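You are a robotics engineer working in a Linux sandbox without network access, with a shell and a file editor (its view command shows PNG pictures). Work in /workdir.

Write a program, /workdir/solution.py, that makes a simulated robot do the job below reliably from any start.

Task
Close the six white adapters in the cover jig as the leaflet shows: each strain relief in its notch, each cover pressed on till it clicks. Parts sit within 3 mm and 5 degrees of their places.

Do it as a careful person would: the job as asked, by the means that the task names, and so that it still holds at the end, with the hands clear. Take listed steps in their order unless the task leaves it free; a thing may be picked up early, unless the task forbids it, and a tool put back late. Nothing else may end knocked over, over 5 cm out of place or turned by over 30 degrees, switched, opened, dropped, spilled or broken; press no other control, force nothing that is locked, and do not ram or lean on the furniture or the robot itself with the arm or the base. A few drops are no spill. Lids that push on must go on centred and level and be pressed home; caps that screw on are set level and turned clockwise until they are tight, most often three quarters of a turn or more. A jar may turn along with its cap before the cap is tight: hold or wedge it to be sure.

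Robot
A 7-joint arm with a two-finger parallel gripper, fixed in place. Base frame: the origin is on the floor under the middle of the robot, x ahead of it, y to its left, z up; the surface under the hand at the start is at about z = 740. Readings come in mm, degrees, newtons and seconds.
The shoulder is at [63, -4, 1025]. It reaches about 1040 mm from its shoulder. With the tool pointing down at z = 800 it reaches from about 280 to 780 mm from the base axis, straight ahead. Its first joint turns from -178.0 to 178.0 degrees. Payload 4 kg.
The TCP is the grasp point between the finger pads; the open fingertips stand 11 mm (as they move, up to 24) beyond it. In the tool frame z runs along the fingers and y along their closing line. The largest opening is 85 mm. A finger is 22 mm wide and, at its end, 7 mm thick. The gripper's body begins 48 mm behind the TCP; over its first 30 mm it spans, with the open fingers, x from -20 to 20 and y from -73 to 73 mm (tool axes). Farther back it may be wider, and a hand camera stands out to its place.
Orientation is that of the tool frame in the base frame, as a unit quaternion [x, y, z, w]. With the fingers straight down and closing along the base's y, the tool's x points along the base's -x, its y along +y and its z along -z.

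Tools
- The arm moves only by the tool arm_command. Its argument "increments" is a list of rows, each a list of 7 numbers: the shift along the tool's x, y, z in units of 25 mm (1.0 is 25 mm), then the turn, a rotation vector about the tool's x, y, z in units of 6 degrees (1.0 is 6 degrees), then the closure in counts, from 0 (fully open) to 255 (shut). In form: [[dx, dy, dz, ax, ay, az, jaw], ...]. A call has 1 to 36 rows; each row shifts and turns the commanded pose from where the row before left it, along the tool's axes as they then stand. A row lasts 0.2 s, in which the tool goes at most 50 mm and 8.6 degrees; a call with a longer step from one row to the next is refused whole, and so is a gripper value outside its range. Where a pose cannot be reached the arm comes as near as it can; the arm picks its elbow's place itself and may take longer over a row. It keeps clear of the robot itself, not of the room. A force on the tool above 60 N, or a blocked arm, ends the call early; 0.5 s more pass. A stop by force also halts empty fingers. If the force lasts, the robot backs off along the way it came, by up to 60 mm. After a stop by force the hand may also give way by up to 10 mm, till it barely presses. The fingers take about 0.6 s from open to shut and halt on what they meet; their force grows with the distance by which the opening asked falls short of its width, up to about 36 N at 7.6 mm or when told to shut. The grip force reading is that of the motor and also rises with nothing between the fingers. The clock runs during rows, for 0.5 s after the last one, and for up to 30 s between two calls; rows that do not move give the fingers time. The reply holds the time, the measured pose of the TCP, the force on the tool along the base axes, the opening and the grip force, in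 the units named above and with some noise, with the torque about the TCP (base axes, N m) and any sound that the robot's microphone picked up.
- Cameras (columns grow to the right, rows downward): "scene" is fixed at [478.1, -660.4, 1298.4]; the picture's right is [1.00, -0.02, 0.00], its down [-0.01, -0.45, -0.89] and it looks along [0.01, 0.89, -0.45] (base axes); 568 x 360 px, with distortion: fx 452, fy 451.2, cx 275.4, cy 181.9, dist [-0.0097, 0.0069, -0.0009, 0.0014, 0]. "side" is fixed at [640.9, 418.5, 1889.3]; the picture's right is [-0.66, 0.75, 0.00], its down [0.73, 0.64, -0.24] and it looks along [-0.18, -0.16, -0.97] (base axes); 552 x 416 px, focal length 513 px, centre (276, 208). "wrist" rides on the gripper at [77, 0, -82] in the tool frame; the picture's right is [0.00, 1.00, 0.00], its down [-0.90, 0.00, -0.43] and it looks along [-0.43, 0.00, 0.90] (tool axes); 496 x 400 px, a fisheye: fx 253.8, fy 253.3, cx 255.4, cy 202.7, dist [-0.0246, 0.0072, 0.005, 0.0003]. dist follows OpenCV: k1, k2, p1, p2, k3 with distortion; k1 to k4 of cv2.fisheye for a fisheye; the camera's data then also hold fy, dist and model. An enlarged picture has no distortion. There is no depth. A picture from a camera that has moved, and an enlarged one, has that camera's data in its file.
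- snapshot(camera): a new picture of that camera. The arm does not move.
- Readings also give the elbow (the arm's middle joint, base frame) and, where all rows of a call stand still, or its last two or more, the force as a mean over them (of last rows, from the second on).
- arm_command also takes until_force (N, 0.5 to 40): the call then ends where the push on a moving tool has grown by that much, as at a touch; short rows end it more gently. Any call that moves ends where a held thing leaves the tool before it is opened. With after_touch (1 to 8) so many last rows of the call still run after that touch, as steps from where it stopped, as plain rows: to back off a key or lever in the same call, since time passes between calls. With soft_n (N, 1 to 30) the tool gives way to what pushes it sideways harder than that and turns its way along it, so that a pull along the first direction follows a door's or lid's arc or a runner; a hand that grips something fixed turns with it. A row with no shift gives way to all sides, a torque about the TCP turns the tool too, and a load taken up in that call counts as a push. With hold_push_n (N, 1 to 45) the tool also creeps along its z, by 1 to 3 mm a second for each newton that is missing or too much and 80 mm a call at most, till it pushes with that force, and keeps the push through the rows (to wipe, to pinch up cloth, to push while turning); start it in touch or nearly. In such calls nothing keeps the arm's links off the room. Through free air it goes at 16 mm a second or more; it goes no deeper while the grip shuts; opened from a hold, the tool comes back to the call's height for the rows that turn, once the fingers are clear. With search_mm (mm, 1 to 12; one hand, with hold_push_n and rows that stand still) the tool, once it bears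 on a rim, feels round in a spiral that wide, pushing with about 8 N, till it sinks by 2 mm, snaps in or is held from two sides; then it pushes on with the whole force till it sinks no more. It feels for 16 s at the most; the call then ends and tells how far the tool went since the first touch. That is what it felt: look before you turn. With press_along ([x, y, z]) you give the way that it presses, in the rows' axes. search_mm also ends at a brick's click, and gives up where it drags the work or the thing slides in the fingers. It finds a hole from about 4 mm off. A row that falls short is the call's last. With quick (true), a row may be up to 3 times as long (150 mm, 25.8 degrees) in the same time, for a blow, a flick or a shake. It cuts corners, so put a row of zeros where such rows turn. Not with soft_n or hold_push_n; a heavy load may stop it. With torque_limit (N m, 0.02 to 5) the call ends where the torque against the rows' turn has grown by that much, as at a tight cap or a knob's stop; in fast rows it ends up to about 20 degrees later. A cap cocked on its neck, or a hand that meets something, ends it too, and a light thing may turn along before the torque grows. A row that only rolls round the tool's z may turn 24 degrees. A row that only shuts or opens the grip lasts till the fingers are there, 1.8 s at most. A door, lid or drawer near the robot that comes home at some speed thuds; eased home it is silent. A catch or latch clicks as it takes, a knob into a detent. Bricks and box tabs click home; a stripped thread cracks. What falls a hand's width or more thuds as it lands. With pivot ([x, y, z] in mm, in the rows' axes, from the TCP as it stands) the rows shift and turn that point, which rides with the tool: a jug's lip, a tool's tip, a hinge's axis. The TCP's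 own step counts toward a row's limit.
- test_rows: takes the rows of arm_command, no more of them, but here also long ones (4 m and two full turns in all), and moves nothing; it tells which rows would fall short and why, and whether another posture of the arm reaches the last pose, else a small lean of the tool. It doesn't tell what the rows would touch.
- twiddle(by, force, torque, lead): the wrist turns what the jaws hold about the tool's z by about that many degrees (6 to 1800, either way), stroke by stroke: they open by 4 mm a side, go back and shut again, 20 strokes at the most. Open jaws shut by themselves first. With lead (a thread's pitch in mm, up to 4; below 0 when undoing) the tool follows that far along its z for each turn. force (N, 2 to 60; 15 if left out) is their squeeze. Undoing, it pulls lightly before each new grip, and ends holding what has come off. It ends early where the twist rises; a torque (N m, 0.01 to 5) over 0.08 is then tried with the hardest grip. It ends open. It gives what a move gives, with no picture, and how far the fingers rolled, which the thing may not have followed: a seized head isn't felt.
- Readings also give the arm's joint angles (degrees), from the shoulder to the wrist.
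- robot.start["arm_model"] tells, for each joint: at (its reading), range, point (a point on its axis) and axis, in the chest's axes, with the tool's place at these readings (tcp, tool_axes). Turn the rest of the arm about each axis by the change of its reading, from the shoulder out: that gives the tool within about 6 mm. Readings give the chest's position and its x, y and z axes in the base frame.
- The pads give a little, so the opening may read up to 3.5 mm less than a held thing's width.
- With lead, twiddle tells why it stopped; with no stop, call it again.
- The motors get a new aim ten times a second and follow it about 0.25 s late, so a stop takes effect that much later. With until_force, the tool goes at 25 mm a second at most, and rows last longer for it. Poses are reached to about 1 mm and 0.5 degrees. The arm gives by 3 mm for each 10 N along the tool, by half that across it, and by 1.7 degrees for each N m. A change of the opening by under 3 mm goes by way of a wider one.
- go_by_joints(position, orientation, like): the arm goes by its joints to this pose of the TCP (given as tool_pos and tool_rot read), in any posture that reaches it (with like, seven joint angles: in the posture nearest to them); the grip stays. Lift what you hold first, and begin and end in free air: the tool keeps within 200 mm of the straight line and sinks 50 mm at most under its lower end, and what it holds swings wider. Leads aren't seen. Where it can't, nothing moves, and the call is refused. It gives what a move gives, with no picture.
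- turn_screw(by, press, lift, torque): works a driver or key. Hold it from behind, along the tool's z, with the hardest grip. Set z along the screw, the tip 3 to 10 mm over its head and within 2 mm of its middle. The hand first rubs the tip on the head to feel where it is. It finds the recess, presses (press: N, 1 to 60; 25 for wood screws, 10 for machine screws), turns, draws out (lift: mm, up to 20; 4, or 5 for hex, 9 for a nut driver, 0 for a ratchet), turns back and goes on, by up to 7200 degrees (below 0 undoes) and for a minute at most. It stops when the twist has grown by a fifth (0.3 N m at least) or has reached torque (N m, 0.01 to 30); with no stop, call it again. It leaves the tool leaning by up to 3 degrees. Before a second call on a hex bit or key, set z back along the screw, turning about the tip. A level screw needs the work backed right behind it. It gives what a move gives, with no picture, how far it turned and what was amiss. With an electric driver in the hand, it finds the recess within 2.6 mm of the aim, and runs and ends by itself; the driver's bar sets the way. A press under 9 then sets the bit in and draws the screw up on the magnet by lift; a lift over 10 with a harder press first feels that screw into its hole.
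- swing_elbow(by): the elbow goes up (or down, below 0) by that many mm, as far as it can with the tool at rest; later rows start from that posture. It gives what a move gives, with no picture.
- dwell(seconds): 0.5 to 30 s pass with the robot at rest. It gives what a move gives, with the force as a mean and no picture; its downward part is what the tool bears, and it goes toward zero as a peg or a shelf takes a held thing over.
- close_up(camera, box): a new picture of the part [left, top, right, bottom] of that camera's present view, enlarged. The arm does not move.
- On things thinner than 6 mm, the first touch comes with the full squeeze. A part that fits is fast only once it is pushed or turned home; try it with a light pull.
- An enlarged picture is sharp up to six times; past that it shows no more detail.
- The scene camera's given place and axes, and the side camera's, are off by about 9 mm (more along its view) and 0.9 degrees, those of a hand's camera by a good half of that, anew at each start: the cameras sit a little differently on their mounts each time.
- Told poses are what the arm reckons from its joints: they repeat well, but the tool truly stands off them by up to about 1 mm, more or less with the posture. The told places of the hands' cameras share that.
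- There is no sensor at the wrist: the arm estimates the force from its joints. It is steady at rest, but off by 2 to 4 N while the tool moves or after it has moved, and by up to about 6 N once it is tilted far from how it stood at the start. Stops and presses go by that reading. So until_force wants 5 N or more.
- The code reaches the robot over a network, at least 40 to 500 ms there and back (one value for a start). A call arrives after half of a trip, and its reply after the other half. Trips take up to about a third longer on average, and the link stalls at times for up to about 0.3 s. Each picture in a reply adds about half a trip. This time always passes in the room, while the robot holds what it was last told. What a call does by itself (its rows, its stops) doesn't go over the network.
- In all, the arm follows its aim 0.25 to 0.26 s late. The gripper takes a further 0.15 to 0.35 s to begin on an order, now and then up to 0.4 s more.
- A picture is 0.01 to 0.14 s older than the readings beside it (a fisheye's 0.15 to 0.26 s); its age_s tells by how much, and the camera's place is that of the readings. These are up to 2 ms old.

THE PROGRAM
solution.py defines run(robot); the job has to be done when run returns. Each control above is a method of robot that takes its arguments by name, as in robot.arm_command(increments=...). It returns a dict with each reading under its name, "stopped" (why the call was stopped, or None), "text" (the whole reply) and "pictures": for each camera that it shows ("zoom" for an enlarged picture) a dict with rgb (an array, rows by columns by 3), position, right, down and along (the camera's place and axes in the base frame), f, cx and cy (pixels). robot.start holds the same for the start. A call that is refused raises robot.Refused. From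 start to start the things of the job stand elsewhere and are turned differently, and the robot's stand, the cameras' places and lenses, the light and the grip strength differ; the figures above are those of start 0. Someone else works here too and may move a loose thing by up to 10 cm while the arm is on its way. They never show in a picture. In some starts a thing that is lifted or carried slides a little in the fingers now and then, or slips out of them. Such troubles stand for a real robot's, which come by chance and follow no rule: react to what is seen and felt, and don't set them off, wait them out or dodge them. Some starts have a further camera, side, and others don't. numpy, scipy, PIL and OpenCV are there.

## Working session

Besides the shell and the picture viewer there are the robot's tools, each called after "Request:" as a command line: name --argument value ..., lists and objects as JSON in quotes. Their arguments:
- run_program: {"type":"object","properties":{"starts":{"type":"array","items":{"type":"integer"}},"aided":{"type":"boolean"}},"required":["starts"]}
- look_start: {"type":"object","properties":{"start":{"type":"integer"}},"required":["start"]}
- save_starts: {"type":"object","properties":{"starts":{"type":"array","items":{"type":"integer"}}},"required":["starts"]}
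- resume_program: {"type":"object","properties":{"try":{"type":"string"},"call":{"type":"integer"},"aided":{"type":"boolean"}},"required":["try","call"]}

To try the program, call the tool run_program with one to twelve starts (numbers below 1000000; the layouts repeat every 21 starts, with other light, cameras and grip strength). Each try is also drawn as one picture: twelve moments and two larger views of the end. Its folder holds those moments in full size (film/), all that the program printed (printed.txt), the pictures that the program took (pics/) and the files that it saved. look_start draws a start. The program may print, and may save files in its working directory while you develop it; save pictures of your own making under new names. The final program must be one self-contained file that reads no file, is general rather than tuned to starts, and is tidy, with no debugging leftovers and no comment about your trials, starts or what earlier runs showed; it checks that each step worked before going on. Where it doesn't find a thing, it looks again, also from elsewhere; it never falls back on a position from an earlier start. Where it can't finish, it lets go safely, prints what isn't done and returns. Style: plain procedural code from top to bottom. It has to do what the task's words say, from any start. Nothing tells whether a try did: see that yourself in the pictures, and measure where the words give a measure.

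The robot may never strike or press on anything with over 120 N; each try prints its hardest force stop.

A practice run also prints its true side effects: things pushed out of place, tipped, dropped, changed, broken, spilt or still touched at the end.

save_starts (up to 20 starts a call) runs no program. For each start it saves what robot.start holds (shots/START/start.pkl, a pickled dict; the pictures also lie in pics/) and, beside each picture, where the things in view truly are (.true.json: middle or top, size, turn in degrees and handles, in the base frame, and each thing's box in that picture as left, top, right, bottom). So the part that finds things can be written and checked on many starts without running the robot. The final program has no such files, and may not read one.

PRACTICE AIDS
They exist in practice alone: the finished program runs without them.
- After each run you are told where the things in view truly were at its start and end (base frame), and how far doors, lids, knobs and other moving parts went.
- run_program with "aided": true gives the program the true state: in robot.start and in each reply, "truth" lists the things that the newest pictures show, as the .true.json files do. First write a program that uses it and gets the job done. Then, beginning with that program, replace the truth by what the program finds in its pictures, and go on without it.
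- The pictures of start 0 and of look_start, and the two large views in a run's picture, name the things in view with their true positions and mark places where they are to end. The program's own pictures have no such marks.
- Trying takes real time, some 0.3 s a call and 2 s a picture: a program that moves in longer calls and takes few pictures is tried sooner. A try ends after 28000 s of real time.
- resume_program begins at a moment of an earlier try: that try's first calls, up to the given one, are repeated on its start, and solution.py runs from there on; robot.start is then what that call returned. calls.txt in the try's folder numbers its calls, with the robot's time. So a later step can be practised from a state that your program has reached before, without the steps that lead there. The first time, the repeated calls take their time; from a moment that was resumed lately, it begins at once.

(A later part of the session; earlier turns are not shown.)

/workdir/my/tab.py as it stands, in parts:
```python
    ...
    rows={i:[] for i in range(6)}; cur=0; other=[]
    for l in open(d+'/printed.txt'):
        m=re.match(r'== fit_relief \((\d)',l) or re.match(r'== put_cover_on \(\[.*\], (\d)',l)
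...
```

```bash
cd /workdir; for s in 1 17; do grep -B4 -A1 "did not close squarely" runs/029_start$s/moves.txt | cut -c1-190; done; for s in 9 17; do grep -B3 "fingers missed" runs/029_start$s/moves.txt | cut -c1-190; done;  grep -B16 -A3 "did not get where" runs/029_start13/moves.txt | cut -c1-190; grep -B6 "pop" runs/029_start18/moves.txt | cut -c1-190; cat my/wires.py
```

```text
   217 t=394.9 move1 f=9 at [127.42 336.45 30.3 47.92 7.95 0.12] err [0.07 0.45 0.67 0.12 -0.05 0.12] F [0.8, 0.0, 1.0] w 79.2 j [68, 73, -21, 31, 18, 70, 15] 
   218 t=396.9 move1 f=9 at [129.26 334.75 23.1 47.67 8.17 -0.92] err [1.91 -1.25 5.47 -0.13 0.17 -0.92] F [1.1, -0.3, 7.4] w 80.4 j [68, 73, -20, 33, 18, 68, 14] 
   219 t=399.3 move0 f=None at [126.85 335.88 17.4 47.69 8.19 -0.11] err  F [1.0, 0.9, 0.7] w 0.0 j [68, 73, -20, 33, 18, 68, 14] 
   220 t=401.1 move0 f=None at [127.14 335.46 17.5 47.69 8.19 -0.11] err  F [0.4, 0.2, 0.2] w 78.0 j [68, 73, -20, 33, 18, 68, 14] 
Setback: the fingers did not close squarely on a cover
   221 t=403.2 move1 f=None at [127.21 335.96 84.1 47.69 8.26 -0.19] err [0.07 0.49 0.1 0.01 0.08 -0.08] F [0.5, 1.2, -0.6] w 78.0 j [68, 70, -20, 29, 17, 75, 15] 
   298 t=496.1 move1 f=9 at [-66.38 350.42 27.66 -114.03 -0.1 0.06] err [-0 0.02 -0.22 -0.2 -0.1 0.06] F [-1.3, 0.0, 0.7] w 78.7 j [49, 43, 27, 106, -30, 39, -118] 
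   299 t=497.9 move1 f=9 at [-66.38 350.52 15.56 -114.03 -0.1 0.06] err [-0 0.12 -0.32 -0.2 -0.1 0.06] F [-1.7, -1.7, -0.4] w 78.7 j [48, 44, 26, 106, -31, 38, -118] 
   300 t=500.1 move0 f=None at [-66.28 350.62 15.76 -114.03 -0.1 0.06] err  F [-2.3, -1.5, -0.3] w 0.0 j [48, 44, 26, 106, -31, 38, -118] 
   301 t=502.2 move0 f=None at [-66.38 350.62 15.76 -114.03 -0.1 0.06] err  F [-2.3, -2.4, -1.1] w 79.4 j [48, 44, 26, 106, -31, 38, -118] 
Setback: the fingers did not close squarely on a cover
   302 t=504.2 move1 f=None at [-66.68 350.52 84.46 -114.03 -0.1 0.06] err [-0.3 -0.1 0.46 0 0 0] F [-3.7, -1.7, -0.4] w 79.4 j [52, 37, 32, 104, -25, 47, -122] 
   470 t=752.4 move1 f=9 at [-69.92 -146.13 39.43 -0.39 0.11 -0.04] err [-0.09 0.23 0.1 -0.22 0.11 -0.04] F [0.1, -0.2, -0.4] w 19.6 j [23, 42, -2, 98, 2, 40, 19] 
   471 t=753.8 move0 f=None at [-68.23 -146.27 45.23 -0.49 0.42 -0.17] err  F [-2.9, 0.7, 13.5] w 0.0 j [23, 42, -2, 97, 2, 41, 19] 
   472 t=755.7 move0 f=None at [-68.3 -147.76 43.73 -0.49 0.47 -0.07] err  F [-0.5, -0.2, -2.8] w 20.0 j [23, 42, -2, 97, 2, 40, 19] 
Setback: the fingers missed a strain relief
   570 t=946.4 move1 f=9 at [-66.87 -148.48 40.36 -0.16 0.11 -0.11] err [0.46 -0.52 1.18 -0.07 0.11 -0.11] F [-2.0, -0.2, -0.7] w 20.5 j [-25, 41, 14, 102, -15, 39, 48] 
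   571 t=948.0 move0 f=None at [-67.57 -149.08 42.96 0.3 0.23 -0.23] err  F [-2.8, -0.8, 6.5] w 0.0 j [-25, 40, 14, 102, -15, 40, 48] 
   572 t=950.1 move0 f=None at [-67.77 -148.98 43.16 0.3 0.11 -0.11] err  F [-0.2, -0.3, -0.1] w 19.8 j [-25, 40, 14, 102, -14, 40, 48] 
Setback: the fingers missed a strain relief
measure_cover ([-3.09 -215.51 68.59 -0.12 -0.06 0.15], 8, 0, (0, -5)) -> [-2.11 -215.31 68.07 -0.31 -0.28 0.2]
      held [0.72 0.21 -5.18 0.12 -0.22 0.06]
   383 t=626.0 move1 f=9 at [-2.96 -216.09 67.05 0.08 0.42 -0.18] err [0.14 0.15 0.54 0.3 0.2 -0.12] F [0.1, 0.4, 1.7] w 58.0 j [20, 48, -1, 77, 1, 55, 25] 
   384 t=627.4 move1 f=9 at [-3.46 -217.01 58.65 -0.39 -0.06 0.15] err [-0.35 -0.77 -0.86 -0.17 -0.28 0.2] F [-1.1, -0.5, 1.9] w 58.0 j [20, 49, 0, 76, 0, 54, 24] 
measure_cover ([-2.74 -216.8 53.47 -0.27 -0.28 0.2], 8, 0, (0, -5)) -> [-2.81 -216.45 53.76 -0.35 -0.16 0.27]
      held [0.65 0.55 -4.89 0.04 -0.1 0.12]
   386 t=629.1 move1 f=9 at [-2.89 -216.02 51.75 -0.43 0.42 -0.17] err [0.13 0.56 0.53 -0.29 0.33 -0.06] F [0.0, -0.8, 1.1] w 58.0 j [20, 49, 0, 77, 0, 53, 24] 
measure_cover ([-2.2 -215.49 46.86 -0.39 0.33 -0.06], 8, 0, (0, -5)) -> [-2.04 -215.84 46.7 -0.35 0.08 -0.07]
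      held [0.82 0.2 -5.06 0.08 -0.34 0.11]
   388 t=632.0 move1 f=8 at [-2.11 -216.66 44.15 0.18 0.14 -0.55] err [1.1 -0.43 7.77 0.37 -0.2 -0.45] F [-0.6, -0.5, 1.9] w 58.0 j [20, 50, 0, 77, 1, 52, 24] STOP stopped in row 10:
press ([-3.22 -216.23 42.38 -0.18 0.34 -0.11], 8) -> 1.77
   !! 389 ['heard: snap']
   389 t=635.8 move1 f=22 at [-2.61 -216.59 42.45 0.08 0.77 0.05] err [0.61 -0.36 13.07 0.26 0.42 0.16] F [-5.4, -1.4, 21.7] w 58.0 j [19, 50, -1, 78, 0, 51, 25] 
press ([-3.22 -216.23 42.38 -0.18 0.34 -0.11], 22, 1) -> 0.0708
   390 t=637.7 move0 f=None at [-2.61 -216.59 42.45 0.08 0.77 0.05] err  F [-0.3, -0.5, 1.1] w 78.9 j [19, 50, -1, 78, 0, 51, 25] 
   391 t=639.3 move1 f=None at [-3.39 -216.66 71.85 -0.44 0.39 0.34] err [-0.78 -0.07 -12.15 -0.51 -0.38 0.28] F [-0.4, -0.2, 0.5] w 79.2 j [19, 48, -1, 76, 0, 56, 24] 
Setback: the hand did not get where it should (None)
   392 t=640.5 move1 f=None at [-3.81 -216.52 83.25 -0.44 0.39 0.34] err [-0.42 0.14 -0.75 0 0 0] F [0.0, -1.5, 0.4] w 79.2 j [19, 47, -1, 76, 0, 57, 24] 
== survey (0) t=640.5 call 392
   393 t=643.1 move3 f=None at [-130 0.03 213.95 0.23 7.84 -0.28] err [0 0.03 -1.05 0.23 -0.16 -0.28] F [-0.5, -0.1, 1.6] w 84.7 j [36, 12, -6, 110, 1, 50, 3] 
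== square_relief ([-3.34 208.25 -0.45 0.15 0 0], [0.59 0.47 0.71 -6.08 -0.95 0.52]) t=537.2 call 360
== pick_relief ([-54.29 192.29 16.95 0.15 -0 0]) t=537.2 call 360
   361 t=539.7 move3 f=None at [-67.55 192.3 72.66 0.08 0 0.11] err [0.14 0.05 0.02 -0.07 0 0.11] F [-0.9, 0.0, 0.3] w 19.7 j [47, 37, 24, 104, -21, 43, -11] 
   362 t=542.0 move1 f=9 at [-67.95 192.4 49.06 0.08 -0 -0] err [-0.26 0.15 0.42 -0.07 0 0] F [-1.4, 1.2, 1.8] w 19.7 j [46, 39, 22, 105, -22, 40, -10] 
   363 t=543.4 move1 f=9 at [-67.55 191.8 42.06 0.08 -0 -0] err [0.14 -0.45 -0.58 -0.07 0 0] F [-1.5, 1.5, 1.0] w 19.7 j [45, 40, 22, 106, -22, 39, -10] 
   364 t=544.6 move1 f=9 at [-67.35 191.9 38.86 0.08 0 0.11] err [0.34 -0.36 0.22 -0.07 0 0.11] F [-1.5, -0.5, 1.8] w 19.7 j [45, 40, 22, 106, -23, 39, -10] 
   !! 365 ['heard: pop']
import sys,pickle,numpy as np,cv2
rows=[]; size=int(sys.argv[1]); key=sys.argv[2]
for d in sys.argv[3:]:
    L=pickle.load(open(d+'/log.pkl','rb')); ims=[]
    for v in L:
        if 'tag' in v and v['tag'][1].startswith(key):
            im=cv2.resize(np.ascontiguousarray(v['rgb'][...,::-1]),(size,size),interpolation=cv2.INTER_AREA)
            im=(255*(im/255.)**0.8).astype(np.uint8)
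            cv2.putText(im,f"{d.split('start')[1].strip('/')}: v{v['n']} a{v['tag'][0]} {v['tag'][1]}",(3,14),0,0.45,(0,255,255),1); ims.append(im)
    if ims: rows.append(ims)
n=max(map(len,rows))
cv2.imwrite('my/a.png',np.vstack([np.hstack(r+[r[0]*0]*(n-len(r))) for r in rows]))
```

```bash
cd /workdir; cat > my/wires2.py <<'E'
# first wire view of each adapter, grouped by feed: wires2.py size key(s) dirs
import sys,pickle,re,numpy as np,cv2
size=int(sys.argv[1]); keys=sys.argv[2].split(','); G={k:[] for k in keys}
for d in sys.argv[3:]:
    L=pickle.load(open(d+'/log.pkl','rb')); feed={int(a):b for a,b in re.findall(r'@ (\d) feed aside (\S+)',open(d+'/printed.txt').read())}; seen=set()
    for v in L:
        if 'tag' in v and v['tag'][1].startswith('wire') and v['tag'][0] not in seen:
            i=v['tag'][0]; seen.add(i)
            if feed.get(i) not in G: continue
            im=cv2.resize(np.ascontiguousarray(v['rgb'][150:,100:446,::-1]),(size,size),interpolation=cv2.INTER_AREA)
            im=(255*(im/255.)**0.8).astype(np.uint8)
            cv2.putText(im,f"{d.split('start')[1]} a{i} {feed[i]} {v['tag'][1][-1]}",(3,14),0,0.45,(0,255,255),1); G[feed[i]].append((i,im))
ims=[im for k in keys for _,im in sorted(G[k],key=lambda t:t[0])]
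while len(ims)%12: ims.append(ims[0]*0)
cv2.imwrite('my/a.png',np.vstack([np.hstack(ims[r:r+12]) for r in range(0,len(ims),12)]))
E
python3 my/wires2.py 140 3.5,7,10,13 runs/029_start*
```

```text
(no output)
```

View /workdir/my/a.png

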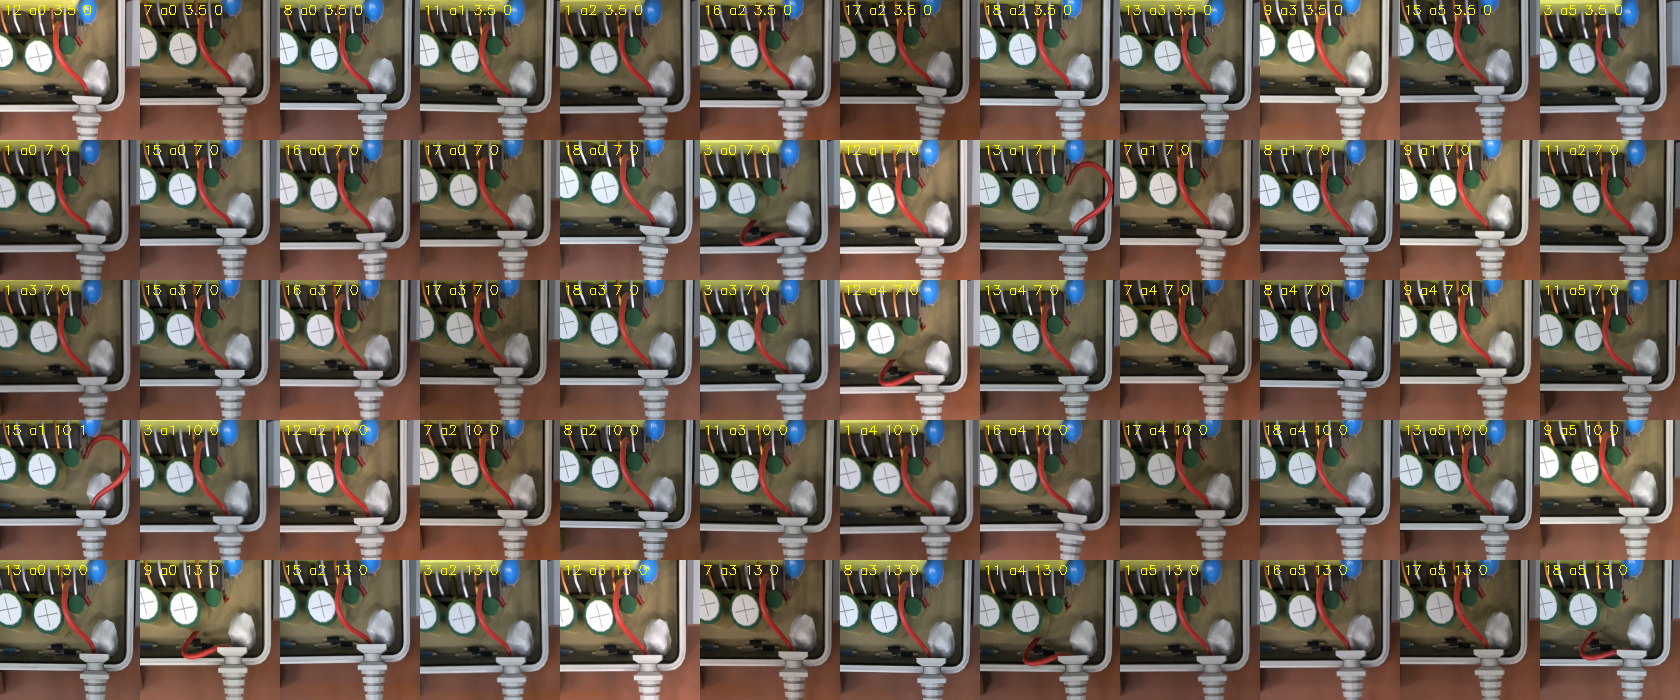

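```bash
cd /workdir; ls; wc -l src/*.py; sed -n 1,420p src/main.py
```

```text
__pycache__
dev
last.sh
my
pics
runs
shots
solution.py
src
start0
sum.sh
tile.py
    31 src/gauge.py
    81 src/harness.py
  1141 src/main.py
  1025 src/main_v1.py
  1107 src/main_v2.py
    60 src/x1.py
    21 src/x2.py
    29 src/x3.py
    31 src/x4.py
    30 src/x5.py
    18 src/x6.py
    14 src/x7.py
    20 src/xlib.py
  3608 total
"""Close the six adapters in the cover jig: first all strain reliefs, then all covers.

Lengths are in mm, angles in degrees. A pose is [x, y, z, heading, tilt, roll].
Poses are reckoned in the jig's frame: its origin is the middle of the plate's top,
x points toward the leaflet, y to the left and z up. Each part has its x toward the
end that faces the leaflet when it is fitted. The hand has its origin at the TCP,
x toward its camera and z toward the wrist; a tilt leans the fingertips forward.
"""
import itertools
import re

import cv2
import numpy as np
from scipy.optimize import least_squares
from scipy.spatial.transform import Rotation

# The jig and what stands round it.
TABLE_IN_BASE = 740.0
TABLE = -8.0
PITCH = 86.0
LEAFLET_WIDTH, LEAFLET_HEIGHT, LEAFLET_LEAN = 420.0, 297.0, 20.0

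# An adapter, from the middle of its foot. The bright capacitor tops serve as marks.
TRANSFORMER = np.array([-9.5, 2.7, 32.0])
MARKS = np.array([[-34.62, 10.55, 25.4], [-36.04, -1.7, 25.4], [23, 22, 21.3], [10, 22, 21.3]])
MARK_RADII = (4.25, 4.25, 2.3, 2.3)
RELIEF_SEAT = np.array([-51.0, -16.3, 17.4, 0, 0, 0])
COVER_SEAT = np.array([0.0, 0.0, 37.7, 0, 0, 0])

# A strain relief, from the middle of its groove: places along it and its half widths there.
RELIEF_OUTLINE = ((-17.6, -16.7, -5.5, -5.4, -3.9, -3.85, -2.4, -1.2, 1.2, 2.4, 3.85),
                  (2.1, 2.5, 3.7, 4.2, 4.2, 4.85, 4.85, 2.8, 2.8, 4.85, 4.85))
FLANGE = 4.85

# Its way from beside the wall over it into the notch. The lead keeps any bend it is given,
# and would hold the relief askew if it were lifted any higher.
RELIEF_HOP = np.array([[-7, 0, 8.5, 0, 0, 0], [0, 0, 8.5, 0, 0, 0]], float)
LEAD_SPRING = 14.0

# A cover, from the middle of its top. Boxes are (back, front, half width).
COVER_LENGTH, COVER_WIDTH, COVER_HEIGHT = 104.0, 58.0, 19.0
LABEL = (-11.0, 39.0, 18.0)
BARCODE = (-8.0, 0.0, 14.5)
CARRY_HEIGHT = 74.0

# The arm and the hand.
SHOULDER_IN_BASE = np.array([60.0, 0.0, 1025.0])
UPPER_ARM, FOREARM, HAND_LENGTH = 420.8, 314.4, 309.5
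FLIP = np.array([0.0, 0, 0, 0, 0, 180])
JAW_OPEN, JAW_COVER, JAW_RELIEF, JAW_SHUT = 0, 20, 195, 255
COVER_OPENING = 79.0
TILTS = (0, 8, 16, 22, 28, 33, 38, 43, 48)

state = {}


class Setback(Exception):
    """A step did not go as it should."""


# ---------------------------------------------------------------- poses

def make(x=0.0, y=0.0, z=0.0, heading=0.0, tilt=0.0, roll=0.0):
    return np.array([x, y, z, heading, tilt, roll], float)


def wrap(angle):
    return (angle + 180.0) % 360.0 - 180.0


def axes(pose):
    angles = (pose[..., 3:] * [1, -1, 1]).reshape(-1, 3)
    return Rotation.from_euler("ZYX", angles, degrees=True).as_matrix().reshape(pose.shape[:-1] + (3, 3))


def pose_from(position, matrix):
    angles = Rotation.from_matrix(matrix.reshape(-1, 3, 3)).as_euler("ZYX", degrees=True)
    return np.concatenate([position, angles.reshape(np.shape(position)) * [1, -1, 1]], -1)


def join(outer, inner):
    """The pose of something that has the pose inner within the frame outer."""
    matrix = axes(outer)
    return pose_from(outer[..., :3] + (matrix @ inner[..., :3, None])[..., 0], matrix @ axes(inner))


def inverse(pose):
    matrix = axes(pose).T
    return pose_from(-matrix @ pose[:3], matrix)


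def within(frame, pose):
    return join(inverse(frame), pose)


def placed(pose, points):
    return pose[:3] + np.asarray(points, float) @ axes(pose).T


def raised(pose, by):
    return pose + make(z=by)


def at_height(pose, z):
    return raised(pose, z - pose[2])


def apart(a, b):
    return np.hypot(a[0] - b[0], a[1] - b[1])


def lean(pose):
    return np.degrees(np.arccos(np.clip(axes(pose)[2, 2], -1, 1)))


def shoulder():
    return placed(inverse(state["jig"]), SHOULDER_IN_BASE)


def azimuth(pose):
    x, y, _ = shoulder()
    return np.degrees(np.arctan2(pose[1] - y, pose[0] - x))


def between(start, goal, step=40.0, swing=7.5):
    """Poses after start up to goal, turning the way that keeps the wrist off its stop."""
    start, goal = start.copy(), goal.copy()
    for pose in (start, goal):
        pose[3] = azimuth(pose) + wrap(pose[3] - azimuth(pose))
    change = goal - start
    count = max(1, np.linalg.norm(change[:3]) / step, np.linalg.norm(change[3:]) / swing)
    return start + np.linspace(0, 1, int(np.ceil(count)) + 1)[1:, None] * change


# ---------------------------------------------------------------- room for the arm

def tip_reach(opening):
    """How far the fingertips stand beyond the TCP."""
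    return np.sqrt(57.5 ** 2 - (opening / 2 - 5.6) ** 2) - 33.0


def hand_balls(opening, held=None):
    """The hand, and a cover held at that pose, as balls (x, y, z, radius)."""
    tip, half = -tip_reach(opening), opening / 2
    balls = [(0, 0, 65, 25), (80, 0, 88, 28), (0, 0, HAND_LENGTH, 55)]
    balls += [(0, 0, z, 42) for z in range(115, 270, 35)]
    for side in (-1, 1):
        balls += [(x, side * (half + 3.5), tip + z, 4) for x in (-8, 0, 8) for z in (4, 12)]
        balls += [(0, side * (half + 5), tip + 30, 13), (0, side * (half + 14), tip + 55, 17),
                  (0, side * 50, 63, 23), (-44, side * 8, 72, 16), (55, side * 20, 143, 32)]
    if held is not None:
        corners = [(x, y, -9.5) for x in (-44, 0, 44) for y in (-21, 21)]
        balls += [(*point, 10) for point in placed(held, corners)]
    return np.array(balls, float)


def obstacles(covers=()):
    """What stands on the table, as boxes (pose of the middle, half sizes)."""
    boxes = [(make(-11, 0, -4), (86, 263, 4)), (make(state["wall"] + 100, 0, 0), (100, 2000, 2000))]
    for adapter in state["adapters"]:
        boxes += [(raised(adapter, 19), (52, 29, 19)), (raised(adapter, 5), (60, 39, 5))]
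    behind = make(100, 0, LEAFLET_HEIGHT / 2 - 50)
    boxes.append((join(state["leaflet"], behind), (100, state["leaflet width"] / 2, LEAFLET_HEIGHT / 2 + 50)))
    for cover in covers:
        boxes.append((join(cover, make(z=-COVER_HEIGHT / 2)), (COVER_LENGTH / 2, COVER_WIDTH / 2, COVER_HEIGHT / 2)))
    return boxes


def distance_to(boxes, points):
    nearest = np.full(points.shape[:-1], np.inf)
    for pose, half in boxes:
        beyond = np.abs((points - pose[:3]) @ axes(pose)) - half
        distance = np.linalg.norm(np.maximum(beyond, 0), axis=-1) + np.minimum(beyond.max(-1), 0)
        nearest = np.minimum(nearest, distance)
    return nearest


def angle_about(axis, start, end):
    return np.degrees(np.arctan2((np.cross(start, end) * axis).sum(-1), (start * end).sum(-1)))


def slack(poses, balls, boxes):
    """For each hand pose the least margin of reach, wrist joints and clearance; below 0 it won't do."""
    matrix = axes(poses)
    wrist = poses[:, :3] + HAND_LENGTH * matrix[:, :, 2]
    out = wrist - shoulder()
    span = np.linalg.norm(out, axis=1)
    out /= span[:, None]
    hinge = np.cross([0, 0, 1], out)
    hinge /= np.linalg.norm(hinge, axis=1)[:, None]
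    bend = np.arccos(np.clip((FOREARM ** 2 + span ** 2 - UPPER_ARM ** 2) / (2 * FOREARM * span), -1, 1))
    forearm = np.cos(bend)[:, None] * out + np.sin(bend)[:, None] * np.cross(hinge, out)
    fingers = -matrix[:, :, 2]
    wrist_hinge = np.cross(forearm, fingers)
    wrist_bend = np.degrees(np.arccos(np.clip((forearm * fingers).sum(1), -1, 1)))
    margins = [UPPER_ARM + FOREARM - 10 - span, span - 270, wrist_bend - 12, 112 - wrist_bend,
               150 - np.abs(angle_about(forearm, hinge, wrist_hinge)),
               160 - np.abs(angle_about(fingers, wrist_hinge, matrix[:, :, 1]))]
    centres = poses[:, None, :3] + balls[:, :3] @ matrix.transpose(0, 2, 1)
    arm = wrist[:, None] - np.array([60, 120, 180])[:, None] * forearm[:, None]
    margins += [(distance_to(boxes, centres) - balls[:, 3] - 4).min(1), (distance_to(boxes, arm) - 55).min(1),
                (centres[..., 2] - balls[:, 3] - TABLE - 1).min(1)]
    return np.min(margins, 0)


def route(start, goal, covers=(), held=None):
    """Waypoints that go up, across and down to goal, and the least margin on the way across."""
    first, last = (at_height(pose, max(pose[2], CARRY_HEIGHT)) for pose in (start, goal))
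    detours = [[]]
    for height in sorted({first[2], last[2]}, reverse=True):
        level = [at_height(first, height), at_height(last, height)]
        detours.append(level)
        for back, tilt in itertools.product((0, -70), (90, 30, 15, 0) if held is None else (90,)):
            drawn_in = [make(min(p[0], back), *p[1:4], min(p[4], tilt), p[5]) for p in level]
            detours += [drawn_in[:1], drawn_in[1:], drawn_in]
    balls, boxes = hand_balls(85.0 if held is None else COVER_WIDTH, held), obstacles(covers)
    best = None
    for detour in detours:
        way = [first, *detour, last]
        margin = slack(np.vstack([between(a, b, 20.0) for a, b in zip(way, way[1:])]), balls, boxes).min()
        if best is None or margin > best[1] + 1:
            best = way + [goal], margin
        if margin >= 0:
            break
    return best


# ---------------------------------------------------------------- moving

def note(reply):
    """Keep the newest readings, and whether the last sound was a latch taking or springing open."""
    if "tool_pos" in reply:
        tool = pose_from(reply["tool_pos"], Rotation.from_quat(reply["tool_rot"]).as_matrix())
        state["hand"] = join(tool, FLIP)
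        state["opening"] = reply["grip_width"]
    heard = " ".join(line for line in reply["text"].splitlines() if line.startswith("heard"))
    for sound in re.findall("snap|click|pop", heard):
        state["latched"] = sound != "pop"
    return reply


def hand():
    return within(state["jig"], state["hand"])


def move(goals, step=40.0, still=1, force=None):
    """Go through the goals in straight lines. Returns why the arm stopped early, or None."""
    rows, here = [], hand()
    for goal in goals:
        if np.abs(within(here, goal)).max() < 0.2:
            continue
        for pose in between(here, goal, step):
            change = within(join(here, FLIP), join(pose, FLIP))
            spin = Rotation.from_matrix(axes(change)).as_rotvec(degrees=True)
            rows.append([*(change[:3] / 25), *(spin / 6)])
            here = pose
        rows.append([0] * 6)
    rows = [[*map(float, row), state["jaw"]] for row in rows + [[0] * 6] * still]
    guard = {} if force is None else {"until_force": force}
    for first in range(0, len(rows), 36):
        reply = note(state["robot"].arm_command(increments=rows[first:first + 36], **guard))
        if reply["stopped"]:
            return reply["stopped"]
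    return None


def go(goals, step=40.0, force=None):
    """A move that has to arrive."""
    stopped = move(goals, step, force=force)
    if np.linalg.norm(hand()[:3] - goals[-1][:3]) > (2 if stopped else 8):
        raise Setback(f"the hand did not get where it should ({stopped})")


def travel(goal, held=None):
    way, margin = route(hand(), goal, state["loose covers"], held)
    if margin < -12:
        raise Setback("there is no free way for the hand")
    go(way, 40.0 if held is None else 30.0)


def sink(goal, heights):
    """Come down to goal by way of these heights over it; each stage takes out the last one's error."""
    for height in heights:
        go([raised(goal, height)], 4.0, force=9)


def press(goal, force, step=1.5):
    """Go down toward goal and past it till the hand pushes that hard. Returns its height over goal."""
    move([raised(goal, -force / 2 - 2)], step, still=0, force=force)
    return hand()[2] - goal[2]


def grip(jaw):
    state["jaw"] = jaw
    move([], still=2)


def holding():
    return state["jaw"] == JAW_SHUT and state["opening"] > 3


def rise():
    go([at_height(hand(), max(hand()[2] + 10, CARRY_HEIGHT + 10))], 20.0)


def take_posture(pose):
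    """Go by the joints to pose, elbow up and wrist untwisted."""
    robot = state["robot"]
    tool = join(join(state["jig"], pose), FLIP)
    aim = {"position": tool[:3].tolist(), "orientation": Rotation.from_matrix(axes(tool)).as_quat().tolist()}
    try:
        note(robot.go_by_joints(like=[float(wrap(azimuth(pose) + state["jig"][3])), 10, 0, 95, 0, 75, 0], **aim))
    except robot.Refused:
        go([pose])


def let_go():
    """Set down whatever is held, open the fingers and lift the hand."""
    if holding():
        move([at_height(hand(), TABLE)], 3.0, still=0, force=7)
        grip(JAW_COVER if state["opening"] > 20 else JAW_RELIEF)
    rise()


# ---------------------------------------------------------------- seeing

def view_of(picture):
    matrix = np.column_stack([picture["right"], picture["down"], picture["along"]])
    return dict(picture, told=pose_from(picture["position"], matrix))


def snapshot():
    return view_of(note(state["robot"].snapshot(camera="wrist"))["pictures"]["wrist"])


def close_up(centre, radius):
    """An enlarged wrist picture of the place within radius of centre."""
    wide = dict(state["wrist"], told=join(state["hand"], state["eye"]))
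    rim = project(wide, centre[:3] + radius * np.array([[1, 0, 0], [-1, 0, 0], [0, 1, 0], [0, -1, 0]]))
    half = int(np.clip(np.ptp(rim, axis=0).max() / 2, 41, 150))
    size = np.array(wide["rgb"].shape[1::-1])
    u, v = np.clip((rim.min(0) + rim.max(0)) / 2, half, size - half).astype(int).tolist()
    reply = state["robot"].close_up(camera="wrist", box=[u - half, v - half, u + half, v + half])
    return view_of(note(reply)["pictures"]["zoom"])


def camera(view, mount=None):
    return join(within(state["jig"], view["told"]), state["mount"] if mount is None else mount)


def project(view, points, mount=None):
    eye = camera(view, mount)
    x, y, z = np.moveaxis((points - eye[:3]) @ axes(eye), -1, 0)
    if view.get("model") == "fisheye":
        radius = np.maximum(np.hypot(x, y), 1e-9)
        angle = np.minimum(np.arctan2(radius, z), 1.6)
        scale = angle * np.polyval([*view["dist"][::-1], 1], angle ** 2) / radius
    else:
        scale = 1 / np.maximum(z, 1e-3)
    return np.stack([view["cx"] + view["f"] * x * scale, view["cy"] + view.get("fy", view["f"]) * y * scale], -1)


def sample(image, pixels):
    pixels = np.clip(pixels, -9, 9999).astype(np.float32)
    return cv2.remap(image, pixels[..., 0], pixels[..., 1], cv2.INTER_LINEAR)


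def grid(half_x, half_y, cell):
    """Points of a plane, x growing along the columns and y along the rows."""
    x, y = (np.arange(-int(half / cell), int(half / cell) + 1) * cell for half in (half_x, half_y))
    return np.stack(np.broadcast_arrays(x[None], y[:, None], 0.0), -1)


def whiteness(view):
    return view["rgb"].min(2).astype(np.float32)


def greyness(view):
    """Bright where there is no colour, in light and in shade alike."""
    rgb = cv2.GaussianBlur(view["rgb"].astype(np.float32), (0, 0), 0.8) + 6
    return np.clip(255 - 800 * np.abs(np.log(rgb[..., 1] / rgb[..., 0])), 0, 255)


def likeness(patch, template):
    """Correlation of template with patch; a faint checker keeps blank parts from scoring."""
    checker = (np.indices(patch.shape).sum(0) % 2 * 12).astype(np.float32)
    return cv2.matchTemplate(patch + checker, template.astype(np.float32), cv2.TM_CCOEFF_NORMED)


def vertex(before, peak, after):
    return 0.5 * (before - after) / np.minimum(before - 2 * peak + after, -1e-9)


def search(view, image, template, cell, pose, reach, headings=(0,), least=0.4):
    """Where template shows in the plane of pose, within reach of it: (score, pose), best first."""
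    half = np.array(template.shape[::-1]) // 2
    size = reach + cell * (np.hypot(*half) + 1)
    patch = sample(image, project(view, placed(pose, grid(size, size, cell))))
    middle = patch.shape[0] // 2
    hits = []
    for heading in headings:
        spin = cv2.getRotationMatrix2D((middle, middle), float(heading), 1)
        score = likeness(cv2.warpAffine(patch, spin, patch.shape), template)
        peaks = (score == cv2.dilate(score, np.ones((9, 9)))) & (score > least)
        for v, u in np.argwhere(peaks[1:-1, 1:-1]) + 1:
            shift = ([u + vertex(*score[v, u - 1:u + 2]), v + vertex(*score[v - 1:v + 2, u])] + half - middle) * cell
            if np.hypot(*shift) <= reach:
                hits.append((float(score[v, u]), heading, shift))
    found = []
    for score, heading, shift in sorted(hits, key=lambda hit: -hit[0])[:400]:
        hit = join(join(pose, make(heading=heading)), make(*shift))
        if all(apart(hit, other) > cell * half.min() * 1.5 for _, other in found):
            found.append((score, hit))
    return found


def camera_over(pose, height):
    """The hand pose that puts the camera at that height straight over pose."""
    eye = join(state["eye"], state["mount"])
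    return join(make(*pose[:2], height, pose[3]), make(*-eye[:3]))
```

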